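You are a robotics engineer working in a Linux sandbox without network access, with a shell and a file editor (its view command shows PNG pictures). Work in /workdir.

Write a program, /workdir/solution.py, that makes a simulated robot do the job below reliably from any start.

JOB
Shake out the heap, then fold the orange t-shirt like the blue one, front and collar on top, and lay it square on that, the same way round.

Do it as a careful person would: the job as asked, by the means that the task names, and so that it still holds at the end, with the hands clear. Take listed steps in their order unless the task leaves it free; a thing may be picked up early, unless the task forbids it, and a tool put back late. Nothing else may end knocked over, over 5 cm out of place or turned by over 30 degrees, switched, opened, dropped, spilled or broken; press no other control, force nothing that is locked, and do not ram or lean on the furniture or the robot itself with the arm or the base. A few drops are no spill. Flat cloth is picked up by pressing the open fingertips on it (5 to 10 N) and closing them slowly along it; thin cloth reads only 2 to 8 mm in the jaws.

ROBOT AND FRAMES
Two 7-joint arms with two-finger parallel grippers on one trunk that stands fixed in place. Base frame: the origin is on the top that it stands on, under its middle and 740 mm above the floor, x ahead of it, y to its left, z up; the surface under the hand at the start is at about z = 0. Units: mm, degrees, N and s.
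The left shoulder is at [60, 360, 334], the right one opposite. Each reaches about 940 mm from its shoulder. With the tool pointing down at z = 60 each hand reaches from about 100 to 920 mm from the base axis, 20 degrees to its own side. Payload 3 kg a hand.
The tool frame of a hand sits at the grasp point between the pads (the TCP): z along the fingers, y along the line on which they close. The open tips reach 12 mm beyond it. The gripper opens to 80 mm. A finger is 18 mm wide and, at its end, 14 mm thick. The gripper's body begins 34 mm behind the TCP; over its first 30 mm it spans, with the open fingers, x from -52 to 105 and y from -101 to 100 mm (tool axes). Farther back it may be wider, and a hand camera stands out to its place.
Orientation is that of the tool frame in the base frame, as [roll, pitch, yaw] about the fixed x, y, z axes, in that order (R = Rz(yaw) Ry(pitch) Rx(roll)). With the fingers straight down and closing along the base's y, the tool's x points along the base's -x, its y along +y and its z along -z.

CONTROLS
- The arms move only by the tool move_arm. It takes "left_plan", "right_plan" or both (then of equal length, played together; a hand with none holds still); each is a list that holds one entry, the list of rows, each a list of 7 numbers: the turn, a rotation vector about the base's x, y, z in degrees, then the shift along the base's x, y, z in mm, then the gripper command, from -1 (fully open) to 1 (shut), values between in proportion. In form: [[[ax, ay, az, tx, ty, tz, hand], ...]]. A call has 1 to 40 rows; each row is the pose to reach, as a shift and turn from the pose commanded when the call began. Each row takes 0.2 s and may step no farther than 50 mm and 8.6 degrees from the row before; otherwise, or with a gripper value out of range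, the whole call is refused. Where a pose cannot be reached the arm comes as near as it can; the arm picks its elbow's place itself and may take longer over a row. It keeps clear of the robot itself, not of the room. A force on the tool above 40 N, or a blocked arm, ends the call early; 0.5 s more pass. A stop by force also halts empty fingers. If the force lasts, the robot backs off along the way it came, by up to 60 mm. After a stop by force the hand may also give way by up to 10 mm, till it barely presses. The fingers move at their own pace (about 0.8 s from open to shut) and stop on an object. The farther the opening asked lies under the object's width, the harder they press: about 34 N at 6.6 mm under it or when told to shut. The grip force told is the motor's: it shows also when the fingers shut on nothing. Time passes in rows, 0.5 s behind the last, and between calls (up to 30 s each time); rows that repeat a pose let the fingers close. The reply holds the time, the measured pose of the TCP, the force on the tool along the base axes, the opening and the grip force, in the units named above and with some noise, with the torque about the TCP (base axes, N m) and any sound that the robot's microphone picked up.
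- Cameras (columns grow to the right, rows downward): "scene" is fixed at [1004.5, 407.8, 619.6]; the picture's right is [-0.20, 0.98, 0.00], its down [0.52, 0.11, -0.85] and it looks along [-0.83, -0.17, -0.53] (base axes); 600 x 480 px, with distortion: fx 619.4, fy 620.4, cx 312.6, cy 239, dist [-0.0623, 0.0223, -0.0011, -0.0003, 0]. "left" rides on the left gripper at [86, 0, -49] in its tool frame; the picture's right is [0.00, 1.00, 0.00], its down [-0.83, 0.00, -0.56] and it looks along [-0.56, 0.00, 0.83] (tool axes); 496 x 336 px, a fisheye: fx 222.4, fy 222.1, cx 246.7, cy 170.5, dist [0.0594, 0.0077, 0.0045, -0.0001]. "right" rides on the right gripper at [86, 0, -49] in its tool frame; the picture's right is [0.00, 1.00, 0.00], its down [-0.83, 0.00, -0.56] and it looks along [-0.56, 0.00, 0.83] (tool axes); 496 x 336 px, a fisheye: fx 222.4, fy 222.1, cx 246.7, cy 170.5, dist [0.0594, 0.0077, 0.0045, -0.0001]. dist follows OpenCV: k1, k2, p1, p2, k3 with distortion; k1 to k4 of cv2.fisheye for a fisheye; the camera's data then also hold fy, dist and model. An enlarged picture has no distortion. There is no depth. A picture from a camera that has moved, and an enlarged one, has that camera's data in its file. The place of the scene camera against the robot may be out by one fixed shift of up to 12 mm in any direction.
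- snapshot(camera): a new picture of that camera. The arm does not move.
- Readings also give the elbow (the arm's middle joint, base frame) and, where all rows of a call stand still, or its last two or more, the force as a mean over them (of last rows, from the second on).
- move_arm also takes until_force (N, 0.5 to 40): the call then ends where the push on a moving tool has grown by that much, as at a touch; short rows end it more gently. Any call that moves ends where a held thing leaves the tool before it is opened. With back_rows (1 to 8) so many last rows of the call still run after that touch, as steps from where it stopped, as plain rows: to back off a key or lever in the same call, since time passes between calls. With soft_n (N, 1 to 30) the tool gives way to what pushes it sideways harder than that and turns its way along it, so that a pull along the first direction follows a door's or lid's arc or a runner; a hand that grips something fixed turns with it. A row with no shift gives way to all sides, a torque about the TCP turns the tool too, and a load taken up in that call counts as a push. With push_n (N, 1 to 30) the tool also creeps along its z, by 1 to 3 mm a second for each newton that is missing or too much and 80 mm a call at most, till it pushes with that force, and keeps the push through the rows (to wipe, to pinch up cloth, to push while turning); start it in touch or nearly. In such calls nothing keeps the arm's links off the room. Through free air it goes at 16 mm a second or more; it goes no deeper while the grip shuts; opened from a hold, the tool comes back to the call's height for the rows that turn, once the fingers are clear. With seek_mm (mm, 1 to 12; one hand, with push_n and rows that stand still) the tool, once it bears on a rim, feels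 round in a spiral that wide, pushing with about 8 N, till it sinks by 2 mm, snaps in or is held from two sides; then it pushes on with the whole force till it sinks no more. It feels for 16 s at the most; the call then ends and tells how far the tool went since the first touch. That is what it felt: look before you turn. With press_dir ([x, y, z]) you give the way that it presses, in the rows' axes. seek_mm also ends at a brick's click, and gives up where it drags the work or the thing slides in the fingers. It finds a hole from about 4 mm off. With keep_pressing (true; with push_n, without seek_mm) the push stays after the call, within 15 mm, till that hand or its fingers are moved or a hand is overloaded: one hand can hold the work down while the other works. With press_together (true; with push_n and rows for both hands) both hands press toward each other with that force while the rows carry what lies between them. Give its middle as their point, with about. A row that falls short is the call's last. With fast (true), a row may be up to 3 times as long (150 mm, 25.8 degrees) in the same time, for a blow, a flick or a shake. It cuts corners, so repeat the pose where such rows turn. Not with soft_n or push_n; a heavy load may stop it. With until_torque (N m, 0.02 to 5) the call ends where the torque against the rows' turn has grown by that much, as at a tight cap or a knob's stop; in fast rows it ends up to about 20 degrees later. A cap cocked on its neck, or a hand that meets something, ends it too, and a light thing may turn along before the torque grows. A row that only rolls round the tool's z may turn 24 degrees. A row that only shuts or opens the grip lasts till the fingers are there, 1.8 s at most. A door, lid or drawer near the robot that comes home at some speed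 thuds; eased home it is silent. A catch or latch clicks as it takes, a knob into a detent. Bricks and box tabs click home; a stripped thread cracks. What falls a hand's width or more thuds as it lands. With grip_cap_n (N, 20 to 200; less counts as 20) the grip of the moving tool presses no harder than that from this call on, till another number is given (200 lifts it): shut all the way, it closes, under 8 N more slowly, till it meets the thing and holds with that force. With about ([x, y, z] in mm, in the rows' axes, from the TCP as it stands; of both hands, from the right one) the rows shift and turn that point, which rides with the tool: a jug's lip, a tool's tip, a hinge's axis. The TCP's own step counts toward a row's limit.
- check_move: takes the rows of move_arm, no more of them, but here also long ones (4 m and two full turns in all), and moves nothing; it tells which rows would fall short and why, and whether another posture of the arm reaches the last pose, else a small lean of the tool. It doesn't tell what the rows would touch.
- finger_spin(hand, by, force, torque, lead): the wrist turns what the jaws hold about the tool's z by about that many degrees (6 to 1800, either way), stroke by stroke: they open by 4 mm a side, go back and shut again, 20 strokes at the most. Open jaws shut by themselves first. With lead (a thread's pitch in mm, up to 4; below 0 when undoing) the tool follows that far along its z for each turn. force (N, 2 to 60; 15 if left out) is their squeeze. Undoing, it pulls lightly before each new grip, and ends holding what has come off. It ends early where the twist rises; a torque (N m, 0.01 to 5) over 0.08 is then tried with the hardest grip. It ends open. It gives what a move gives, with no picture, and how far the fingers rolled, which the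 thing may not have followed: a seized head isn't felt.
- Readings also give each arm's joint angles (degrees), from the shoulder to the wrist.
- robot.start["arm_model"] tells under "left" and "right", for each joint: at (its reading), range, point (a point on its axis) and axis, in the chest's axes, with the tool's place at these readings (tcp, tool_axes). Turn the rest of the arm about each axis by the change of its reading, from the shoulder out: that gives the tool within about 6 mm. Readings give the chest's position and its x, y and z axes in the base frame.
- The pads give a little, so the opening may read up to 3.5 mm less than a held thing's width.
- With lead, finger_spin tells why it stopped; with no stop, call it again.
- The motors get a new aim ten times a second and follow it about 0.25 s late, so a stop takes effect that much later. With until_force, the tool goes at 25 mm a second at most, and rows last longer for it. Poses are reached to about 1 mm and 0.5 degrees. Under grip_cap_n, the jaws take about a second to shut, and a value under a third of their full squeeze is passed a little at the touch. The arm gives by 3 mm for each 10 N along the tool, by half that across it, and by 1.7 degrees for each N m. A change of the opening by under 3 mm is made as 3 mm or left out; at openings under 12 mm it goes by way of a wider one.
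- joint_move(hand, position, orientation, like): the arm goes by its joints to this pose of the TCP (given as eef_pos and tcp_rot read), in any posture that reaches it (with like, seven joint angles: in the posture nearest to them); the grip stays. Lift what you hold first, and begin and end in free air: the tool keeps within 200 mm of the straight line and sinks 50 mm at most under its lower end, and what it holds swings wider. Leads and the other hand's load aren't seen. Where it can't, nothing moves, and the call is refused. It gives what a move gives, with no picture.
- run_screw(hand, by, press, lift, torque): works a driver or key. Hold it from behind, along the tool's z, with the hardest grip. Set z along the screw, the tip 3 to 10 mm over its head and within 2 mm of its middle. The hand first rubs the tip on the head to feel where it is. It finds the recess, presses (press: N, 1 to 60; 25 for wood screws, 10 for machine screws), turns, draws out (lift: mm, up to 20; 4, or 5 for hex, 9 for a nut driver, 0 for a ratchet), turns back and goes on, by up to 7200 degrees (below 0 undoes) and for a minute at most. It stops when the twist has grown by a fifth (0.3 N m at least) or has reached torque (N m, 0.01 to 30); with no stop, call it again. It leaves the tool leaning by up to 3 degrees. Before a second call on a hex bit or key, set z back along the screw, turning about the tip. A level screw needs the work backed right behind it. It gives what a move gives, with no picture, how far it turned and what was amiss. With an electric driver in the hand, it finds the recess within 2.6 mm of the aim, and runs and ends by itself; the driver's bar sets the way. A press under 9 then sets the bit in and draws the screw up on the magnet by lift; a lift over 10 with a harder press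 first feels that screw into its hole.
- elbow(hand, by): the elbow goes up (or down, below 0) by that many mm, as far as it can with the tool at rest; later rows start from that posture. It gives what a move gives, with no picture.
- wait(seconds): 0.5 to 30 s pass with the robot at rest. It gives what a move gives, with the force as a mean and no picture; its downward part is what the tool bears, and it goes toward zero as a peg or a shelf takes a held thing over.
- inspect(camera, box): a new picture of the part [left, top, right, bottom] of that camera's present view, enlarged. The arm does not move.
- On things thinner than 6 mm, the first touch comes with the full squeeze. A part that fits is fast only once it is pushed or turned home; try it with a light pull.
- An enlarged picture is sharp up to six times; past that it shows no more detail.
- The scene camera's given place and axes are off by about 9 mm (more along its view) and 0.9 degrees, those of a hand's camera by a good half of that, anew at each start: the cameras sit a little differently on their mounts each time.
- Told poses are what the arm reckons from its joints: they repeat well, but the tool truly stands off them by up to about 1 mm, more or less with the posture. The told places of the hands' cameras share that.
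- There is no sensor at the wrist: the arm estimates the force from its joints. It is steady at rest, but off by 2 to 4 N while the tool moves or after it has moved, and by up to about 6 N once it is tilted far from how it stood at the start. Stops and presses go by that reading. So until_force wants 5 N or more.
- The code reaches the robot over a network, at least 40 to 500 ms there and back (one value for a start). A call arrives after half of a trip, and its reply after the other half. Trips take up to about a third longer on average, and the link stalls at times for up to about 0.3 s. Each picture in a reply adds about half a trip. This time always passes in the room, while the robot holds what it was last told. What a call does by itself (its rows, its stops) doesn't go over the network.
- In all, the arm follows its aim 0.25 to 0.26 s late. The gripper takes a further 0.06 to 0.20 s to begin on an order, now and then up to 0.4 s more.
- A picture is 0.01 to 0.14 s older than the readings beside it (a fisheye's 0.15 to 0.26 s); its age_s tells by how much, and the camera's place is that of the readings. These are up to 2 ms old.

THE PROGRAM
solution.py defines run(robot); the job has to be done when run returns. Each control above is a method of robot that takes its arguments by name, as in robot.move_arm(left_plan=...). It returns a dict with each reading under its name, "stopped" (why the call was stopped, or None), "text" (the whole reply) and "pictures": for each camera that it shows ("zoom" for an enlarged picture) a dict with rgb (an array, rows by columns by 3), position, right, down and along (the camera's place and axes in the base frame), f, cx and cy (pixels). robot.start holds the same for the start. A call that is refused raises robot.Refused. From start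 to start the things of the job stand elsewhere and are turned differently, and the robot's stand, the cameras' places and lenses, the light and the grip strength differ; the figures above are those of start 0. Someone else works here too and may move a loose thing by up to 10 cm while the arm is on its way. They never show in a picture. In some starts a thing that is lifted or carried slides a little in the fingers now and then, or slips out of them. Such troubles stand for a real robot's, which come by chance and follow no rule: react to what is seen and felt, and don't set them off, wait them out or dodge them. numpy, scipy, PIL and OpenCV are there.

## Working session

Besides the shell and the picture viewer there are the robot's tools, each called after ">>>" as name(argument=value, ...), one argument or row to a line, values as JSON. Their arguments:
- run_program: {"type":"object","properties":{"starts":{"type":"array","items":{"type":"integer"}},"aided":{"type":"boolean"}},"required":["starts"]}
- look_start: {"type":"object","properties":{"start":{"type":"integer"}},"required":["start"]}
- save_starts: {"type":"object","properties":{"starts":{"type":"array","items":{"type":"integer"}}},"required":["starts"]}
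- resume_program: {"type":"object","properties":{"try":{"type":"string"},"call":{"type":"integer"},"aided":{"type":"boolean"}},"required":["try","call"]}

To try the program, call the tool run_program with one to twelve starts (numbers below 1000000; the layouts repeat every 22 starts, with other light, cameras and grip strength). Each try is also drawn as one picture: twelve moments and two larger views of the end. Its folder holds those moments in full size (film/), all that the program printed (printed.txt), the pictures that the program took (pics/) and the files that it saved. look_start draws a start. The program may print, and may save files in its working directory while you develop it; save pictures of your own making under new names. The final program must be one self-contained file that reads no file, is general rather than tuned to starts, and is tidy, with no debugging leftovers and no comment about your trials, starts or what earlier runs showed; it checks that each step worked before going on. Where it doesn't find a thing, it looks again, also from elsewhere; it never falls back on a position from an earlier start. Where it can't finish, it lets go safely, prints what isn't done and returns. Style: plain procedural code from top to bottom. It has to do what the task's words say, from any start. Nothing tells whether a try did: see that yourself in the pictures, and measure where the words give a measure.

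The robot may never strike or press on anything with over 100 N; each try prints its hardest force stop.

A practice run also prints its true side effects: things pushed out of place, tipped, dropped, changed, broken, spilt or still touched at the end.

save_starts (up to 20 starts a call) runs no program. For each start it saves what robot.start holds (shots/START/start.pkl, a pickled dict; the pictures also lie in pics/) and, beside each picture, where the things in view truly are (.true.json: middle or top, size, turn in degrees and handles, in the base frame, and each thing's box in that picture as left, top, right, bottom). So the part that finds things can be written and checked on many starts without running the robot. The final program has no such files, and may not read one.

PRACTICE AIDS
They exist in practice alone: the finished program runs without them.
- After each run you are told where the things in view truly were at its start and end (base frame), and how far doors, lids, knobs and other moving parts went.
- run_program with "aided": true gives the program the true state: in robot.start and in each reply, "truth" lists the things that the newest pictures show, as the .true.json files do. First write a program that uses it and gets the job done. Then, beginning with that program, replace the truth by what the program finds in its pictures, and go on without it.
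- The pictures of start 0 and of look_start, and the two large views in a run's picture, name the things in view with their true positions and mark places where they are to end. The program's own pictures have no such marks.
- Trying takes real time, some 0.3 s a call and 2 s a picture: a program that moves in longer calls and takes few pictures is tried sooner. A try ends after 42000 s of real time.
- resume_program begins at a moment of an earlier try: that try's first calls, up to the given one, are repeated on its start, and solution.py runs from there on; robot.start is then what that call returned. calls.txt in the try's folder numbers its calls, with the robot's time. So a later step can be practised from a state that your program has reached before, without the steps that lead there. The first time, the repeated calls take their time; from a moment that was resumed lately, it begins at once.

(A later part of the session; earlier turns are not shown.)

View /tmp/m.png

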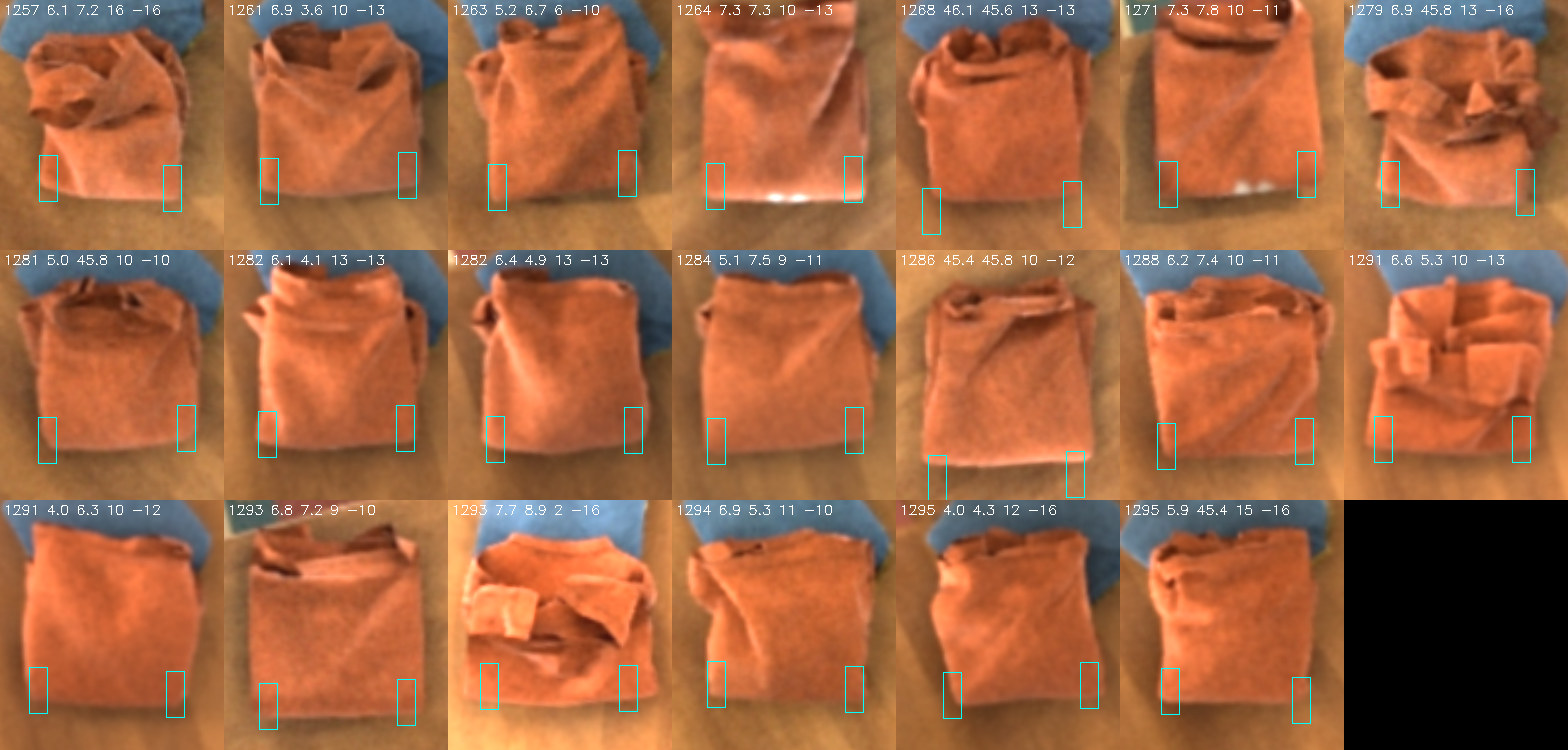

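```bash
cd /workdir && wc -l dev/parts/* && cat dev/parts/1_head.py dev/parts/2_arms.py
```

```text
  135 dev/parts/1_head.py
  194 dev/parts/2_arms.py
  366 dev/parts/3_sight.py
  234 dev/parts/4_cloth.py
  232 dev/parts/5_spread.py
  301 dev/parts/6_fold.py
 1462 total
"""Shakes out the orange t-shirt, folds it like the blue one and lays it square on that.

The shirt is shaken and passed from tip to tip till it hangs by its sleeves, and is then laid face down by its hem.
Its sides are folded across the back and its hem up to the collar. Both hands take it by that fold and lay it on the
pile, front and collar on top. A pile that is in the way, or out of one hand's reach, is slid aside for the work and
back afterwards. Every step is chosen from a new picture; a shirt that does not lie neatly is shaken out again.

Places on the table are complex numbers, x + iy in mm. A frame is a pair (origin, direction).
A pose of a hand is [x, y, z, yaw, lean x, lean y, opening]: at yaw 0 the fingers close along y with
the camera on the robot's side, and the wrist leans by so many degrees toward x and y.
"""
import itertools

import cv2
import numpy as np
from scipy.optimize import least_squares
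from scipy.spatial import ConvexHull
from scipy.spatial.transform import Rotation

HANDS = ("left", "right")
OTHER = {"left": "right", "right": "left"}
SIDE = {"left": 1, "right": -1}
SHOULDER = {"left": 60 + 360j, "right": 60 - 360j}
SHOULDER_Z, UPPER_ARM, FOREARM = 334, 327, 393
CAMERA = np.array([86.0, 0, -49])
PARK = {h: np.array([460, 570 * SIDE[h], 340, -50 * SIDE[h], 0, 0, 80.0]) for h in HANDS}
# Balls (x, y, z, radius) that enclose a hand, in its tool frame, and the trunk, in the base frame.
HAND_BALLS = np.array([[0, y, -68, 36] for y in (-70, -35, 0, 35, 70)]
                      + [[0, 0, z, r] for z, r in ((-120, 50), (-165, 52), (-207, 58), (-245, 52))]
                      + [[86, 0, -52, 27], [0, 30, -15, 20], [0, -30, -15, 20]], float)
TRUNK_BALLS = np.array([[0, 0, z, 55 if z < 160 else 25] for z in range(30, 800, 55)], float)
# The lowest points of a shut hand, and the way in which they move as it opens.
UNDERSIDE = np.array([[0, -14, 12], [0, 14, 12], [100, 0, -34]] + [[x, y, -36] for x in (-25, 25) for y in (-90, -45, 45, 90)])
JAWS = np.sign(UNDERSIDE) * [0, 1, 0] * (UNDERSIDE[:, 2:] > 0)
# At this height of the tool its fingertips press on thin cloth but just miss the bare table.
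PINCH_Z = 13.4

# Half outlines: the real part runs toward the collar, the imaginary part to the side.
TOP = [-13, -1 + 46j, -27 + 100j, -42 + 140j, -58 + 170j]
SLEEVE = [-100 + 218j, -170 + 185j, -168 + 146j]
HEM = [0, 143j, -70 + 143j]
FOLDED = [87, 94 + 43j, 64 + 84j, -84 + 77j, -95]
COLLAR = np.array([70 - 50j, 55 - 39j, 44 - 25j, 38, 44 + 25j, 55 + 39j, 70 + 50j])
# The folded shirt's box, from its middle toward the collar, the left, the fold and the right.
FOLDED_BOX = np.array([100, 90, 100, 90])
# How far from the shirt's middle line its chest and its hem are folded and its last fold is held.
FOLD_LINE, HEM_LINE, GRIP_ASIDE = 85, 79, 69
# How far below the shirt's top its last fold, its print and its chest lie.
HALF, PRINT = 187, 137
CHEST = np.arange(-50, -151, -10)
# How far the shirt hangs down from one tip, from two tips and from its hem.
TIP_DROP, TIPS_DROP, HEM_DROP = 420, 305, 362
# How far apart the hands hold two tips at most and the hem, and how far they like to draw back with the hem.
TIPS_SPAN, HEM_SPAN, HEM_ROOM = 355, 256, 400
# What it costs, in mm of that way, to lay the neck on the pile and to move the pile.
PILE_COST, SLIDE_COST = 50, 50
# How near to its place, in mm and degrees, is near enough for the pile.
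PILE_SLACK, PILE_SKEW = 22, 16
# The directions that are tried for a grip, and the outward rolls that are tried for two hands close together.
GRIP_ANGLES = 90 + np.arange(-120, 121, 15)
ROLLS = np.array(list(itertools.product((2, 6, 10, 13, 16), repeat=2))).T
# After how many seconds a folded shirt is no longer shaken out again, and the work is given up.
LAST_START, TIME_LIMIT = 1200, 1800

CELL = 2.5
GRID = np.arange(-100, 950, CELL)[:, None] + 1j * np.arange(-850, 850, CELL)

now = {}
scene = {}


# ---------------------------------------------------------------- plane geometry

def unit(v):
    return v / (np.abs(v) + 1e-9)


def heading(degrees):
    return np.exp(1j * np.radians(degrees))


def pair_angle(v):
    """Direction of v in degrees, counted so that 90 (from the right hand to the left) is the middle."""
    return (np.angle(v, deg=True) + 90) % 360 - 90


def over(x):
    return np.maximum(x, 0)


def place(frame, local):
    return frame[0] + frame[1] * local


def local(frame, p):
    return (p - frame[0]) / frame[1]


def in_space(p, z):
    return np.stack(np.broadcast_arrays(np.real(p), np.imag(p), z), -1)


def flat(xy):
    return xy[..., 0] + 1j * xy[..., 1]


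def length(v):
    return np.linalg.norm(v, axis=-1, keepdims=True) + 1e-9


def mirrored(half):
    """The whole outline, from the end of one half round to the end of the other."""
    half = np.array(half, complex)
    return np.r_[half[half.imag > 0][::-1].conj(), half]


def convex_sides(corners):
    sides = ConvexHull(np.c_[corners.real, corners.imag]).equations
    return flat(sides), -sides[:, 2]


def outside(sides, p):
    """How far p lies outside a convex shape (below 0: inside)."""
    return ((np.asarray(p)[..., None] * sides[0].conj()).real - sides[1]).max(-1)


def off_pile(p):
    return outside(convex_sides(place(scene["pile"], mirrored(FOLDED))), p)


def height(p, slope=45):
    """Height of what cloth at p lies on; beside the pile it slopes down to the table."""
    return scene["pile_top"] * np.clip(1 - off_pile(p) / slope, 0, 1)


# ---------------------------------------------------------------- the arms

def pose(p, z, yaw, lean=0, opening=0):
    return np.stack(np.broadcast_arrays(np.real(p), np.imag(p), z, yaw, np.real(lean), np.imag(lean), opening), -1) * 1.0


def lean_of(poses):
    return flat(poses[..., 4:])


def leaning(lean):
    return Rotation.from_rotvec(in_space(1j * lean, 0).reshape(-1, 3), degrees=True)


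def tool_axes(poses):
    """The tool's x, y and z as rows."""
    yaw = heading(poses[..., 3])
    upright = np.stack([in_space(-yaw, 0), in_space(1j * yaw, 0), in_space(0 * yaw, -1)], -2)
    return upright @ leaning(lean_of(poses)).inv().as_matrix().reshape(upright.shape)


def turn_of(poses):
    return Rotation.from_matrix(tool_axes(poses).swapaxes(-1, -2))


def across(v, axis):
    v = v - (v * axis).sum(-1, keepdims=True) * axis
    return v / length(v)


def wrist(h, poses):
    """The wrist's middle and the flange, as seen from the shoulder."""
    slant = heading(abs(lean_of(poses)))
    up = in_space(unit(lean_of(poses)) * slant.imag, slant.real)
    flange = poses[..., :3] + 210 * up - in_space(SHOULDER[h], SHOULDER_Z)
    return flange - 88 * across(flange, up), flange


def elbow(middle):
    """Where the elbow stands over an arm whose wrist has this middle."""
    reach = length(middle)
    along = (UPPER_ARM**2 + reach**2 - FOREARM**2) / (2 * reach)
    return middle / reach * along + across(np.eye(3)[2], middle / reach) * np.sqrt(over(UPPER_ARM**2 - along**2))


def leaned(h, poses):
    """The poses, leaning just enough to keep the wrist in easy reach and off the trunk, and the elbow off a wall behind.

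    Near the table the jaws are not tilted any farther.
    """
    tried = np.repeat(poses[..., None, :], 28, -2)
    radial, yaw, free = flat(tried) - SHOULDER[h], heading(tried[..., 3]), 1.5 * over(tried[..., 2] - 20)
    near = np.hypot(abs(radial), tried[..., 2] + 210 - SHOULDER_Z) < 620
    lean = lean_of(tried) + np.arange(0, 56, 2) * np.where(near, unit(unit(radial) + 2), -unit(radial))
    asked, lean = lean_of(tried) / yaw, lean / yaw
    roll = np.clip(lean.real, np.minimum(asked.real, -12 - free), np.maximum(asked.real, 24 + free))
    lean = roll + 1j * np.clip(lean.imag, np.minimum(asked.imag, -free), np.maximum(asked.imag, free))
    tried[..., 4], tried[..., 5] = (lean * yaw).real, (lean * yaw).imag
    middle, flange = wrist(h, tried)
    strain = over(228 - length(middle)[..., 0]) + over(length(middle)[..., 0] - 690) + over(265 - abs(flat(flange)))
    strain += over(-(flat(elbow(middle)) / unit(flat(middle))).real - 68) + over(190 - abs(flat(middle) + SHOULDER[h]))
    return np.take_along_axis(tried, strain.round().argmin(-1)[..., None, None], -2)[..., 0, :]


def arm_balls(h, poses):
    w = wrist(h, poses)[0]
    bend = elbow(w)
    links = [bend + (w - bend) * k for k in np.linspace(0, 1, 6)] + [bend * k for k in (0, 0.35, 0.7)]
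    links += [0 * w - [0, 0, down] for down in (90, 180, 270)] + [w + in_space(-60j * SIDE[h] * unit(flat(w)), 0)]
    centres = np.concatenate([poses[..., None, :3] + HAND_BALLS[:, :3] @ tool_axes(poses),
                              np.stack(links, -2) + in_space(SHOULDER[h], SHOULDER_Z)], -2)
    return centres, np.r_[HAND_BALLS[:, 3], 84, 84, 80, 76, 70, 66, [70] * 3, 80, 80, 90, 78]


def clearance(a, b):
    apart = np.linalg.norm(a[0][..., :, None, :] - b[0][..., None, :, :], axis=-1)
    return (apart - a[1][:, None] - b[1]).min((-1, -2))


def shut_hands():
    return [h for h in HANDS if now[h][6] == 0]


def room(poses, others=None, mind_pile=True):
    """The least margin, in mm, of these poses to the arms' limits, the trunk, the pile and each other.

    Unless others tells where it is, a hand without poses is taken to hold still if shut, else to park.
    """
    others = others or {**PARK, **{h: now[h] for h in shut_hands()}}
    poses = {h: leaned(h, p) for h, p in poses.items()}
    balls = {h: arm_balls(h, poses.get(h, others[h])) for h in HANDS}
    margins = [clearance(balls["left"], balls["right"])]
    for h, p in poses.items():
        middle, flange = wrist(h, p)
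        reach = length(middle)[..., 0]
        twist = SIDE[h] * (np.angle(flat(flange), deg=True) - p[..., 3]) - 45
        margins += [2 * (reach - 214), 2 * (706 - reach), 3 * (155 - abs(twist)), abs(flat(middle) + SHOULDER[h]) - 170,
                    abs(flat(flange) + SHOULDER[h] - SHOULDER[OTHER[h]]) - 195,
                    clearance((balls[h][0], np.minimum(balls[h][1], 62)), (TRUNK_BALLS[:, :3], TRUNK_BALLS[:, 3])) - 8]
        if mind_pile and "pile" in scene:
            low = p[..., None, :3] + (UNDERSIDE + JAWS * p[..., None, 6:] / 2) @ tool_axes(p)
            margins.append(8 * (low[..., 2] - height(flat(low), 18) + 2).min(-1))
    return np.min(np.broadcast_arrays(*margins), 0)


def yaw_for(h, p, direction):
    """The yaw of this direction, counted from the middle of what the hand can turn to at p."""
    middle = np.angle(p - SHOULDER[h], deg=True) - 45 * SIDE[h]
    return middle + np.angle(direction / heading(middle), deg=True)


def take_bearings(hands):
    """Takes the measured poses as those from which the next rows are counted."""
    for h in hands:
        side, _, fingers = Rotation.from_euler("xyz", now["reply"][h + "_tcp_rot"], degrees=True).as_matrix().T
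        lean = -unit(flat(fingers)) * np.degrees(np.arctan2(abs(flat(fingers)), -fingers[2]))
        yaw = yaw_for(h, flat(now["reply"][h + "_eef_pos"] - 210 * fingers), -flat(leaning(-lean).apply(side)[0]))
        opening = min(now["reply"][h + "_opening"], 80)
        now[h] = np.r_[now["reply"][h + "_eef_pos"], yaw, lean.real, lean.imag, opening * (opening > 20)]


def rows_through(ways, speed):
    """Rows from the present poses through the waypoints, in steps of at most speed mm."""
    stops = {h: np.vstack([now[h], leaned(h, np.array(way, ndmin=2))]) for h, way in ways.items()}
    legs = np.array([np.diff(s, axis=0) for s in stops.values()])
    need = np.maximum(length(legs[..., :3]) / speed, length(legs[..., 3:6]) / (speed / 6))
    counts = np.ceil(need.max(0)[:, 0]).astype(int)
    rows = {}
    for h, s in stops.items():
        rows[h] = np.vstack([np.linspace(a, b, n + 1)[1:] for a, b, n in zip(s, s[1:], counts)])
        rows[h][:, 6] = np.repeat(s[1:, 6], counts)
    return rows


def go(ways, speed=45, may_stop=False, anyway=False, **options):
    """Moves the hands through their waypoints; raises RuntimeError where that does not come off."""
    rows = rows_through(rows_through(ways, speed), speed * 1.08)
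    if not anyway and room(rows, now).min() < min(-8, room({h: now[h] for h in rows}, now) - 2):
        raise RuntimeError("no room for the move")
    for first in range(0, len(next(iter(rows.values()))), 40):
        plans = {}
        for h in rows:
            part = rows[h][first:first + 40]
            turns = (turn_of(part) * turn_of(now[h]).inv()).as_rotvec(degrees=True)
            plans[h + "_plan"] = [np.c_[turns, part[:, :3] - now[h][:3], 1 - part[:, 6] / 40].tolist()]
        now["reply"] = reply = now["robot"].move_arm(**plans, **options, fast=speed > 45)
        now.update({h: rows[h][:first + 40][-1] for h in rows})
        if reply["stopped"] or any(length(now[h][:3] - reply[h + "_eef_pos"]) > 12 for h in rows):
            take_bearings(rows)
            if not may_stop:
                raise RuntimeError(reply["stopped"] or "a hand fell short")


def arc(h, start, goal):
    """Waypoints that lead round the arm's own shoulder, well above the table."""
    way = np.linspace(start, goal, 4 + int(length((goal - start)[:4])[0] / 60))
    ends = flat(way[[0, -1]]) - SHOULDER[h]
    p = SHOULDER[h] + np.linspace(*abs(ends), len(way)) * np.exp(1j * np.linspace(*np.angle(ends), len(way)))
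    return np.vstack([pose(p, np.maximum(way[:, 2], 150), way[:, 3], lean_of(way), goal[6])[1:-1], goal])


def swing(h, goal):
    """Takes an empty hand to this pose by its joints, with the elbow straight above the arm."""
    w, flange = wrist(h, goal)
    reach, bearing = length(w)[0], np.angle(flat(flange), deg=True)
    raised = np.degrees(np.arcsin(w[2] / reach) + np.arccos((UPPER_ARM**2 + reach**2 - FOREARM**2) / (2 * UPPER_ARM * reach)))
    bend = 206.7 - np.degrees(np.arccos((UPPER_ARM**2 + FOREARM**2 - reach**2) / (2 * UPPER_ARM * FOREARM)))
    joints = np.array([-SIDE[h] * bearing, 75.4 - raised, 0, bend, 0, 104.6 + raised - bend, SIDE[h] * (goal[3] - bearing)])
    try:
        now["reply"] = now["robot"].joint_move(hand=h, position=goal[:3].tolist(), like=joints.tolist(),
                                               orientation=turn_of(goal).as_euler("xyz", degrees=True).tolist())
    except now["robot"].Refused:
        return go({h: arc(h, now[h], goal)}, 100)
    take_bearings([h])
    if length(now[h][:3] - goal[:3]) > 12:
        raise RuntimeError(now["reply"]["stopped"] or "a hand fell short")


def travel(goals):
    """Takes the empty hands to these poses, in an order that keeps them apart. An empty hand with none parks."""
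    def merit(order):
        places, least = dict(now), 25
        for h, goal in order:
            least = min(least, room({h: arc(h, places[h], goal)}, places).min())
            places[h] = goal
        return least - 3 * len(order)

    moves = [(h, leaned(h, goals.get(h, PARK[h]))) for h in HANDS if h not in shut_hands()]
    moves = sorted(((h, goal) for h, goal in moves if length((goal - now[h])[:6]) > 8), key=lambda m: m[0] in goals)
    orders = [moves, moves[::-1]]
    orders += [[(h, PARK[h]) for h, _ in order[-count:]] + order for order in orders for count in (1, 2)]
    for h, goal in max(orders, key=merit):
        swing(h, goal)
```

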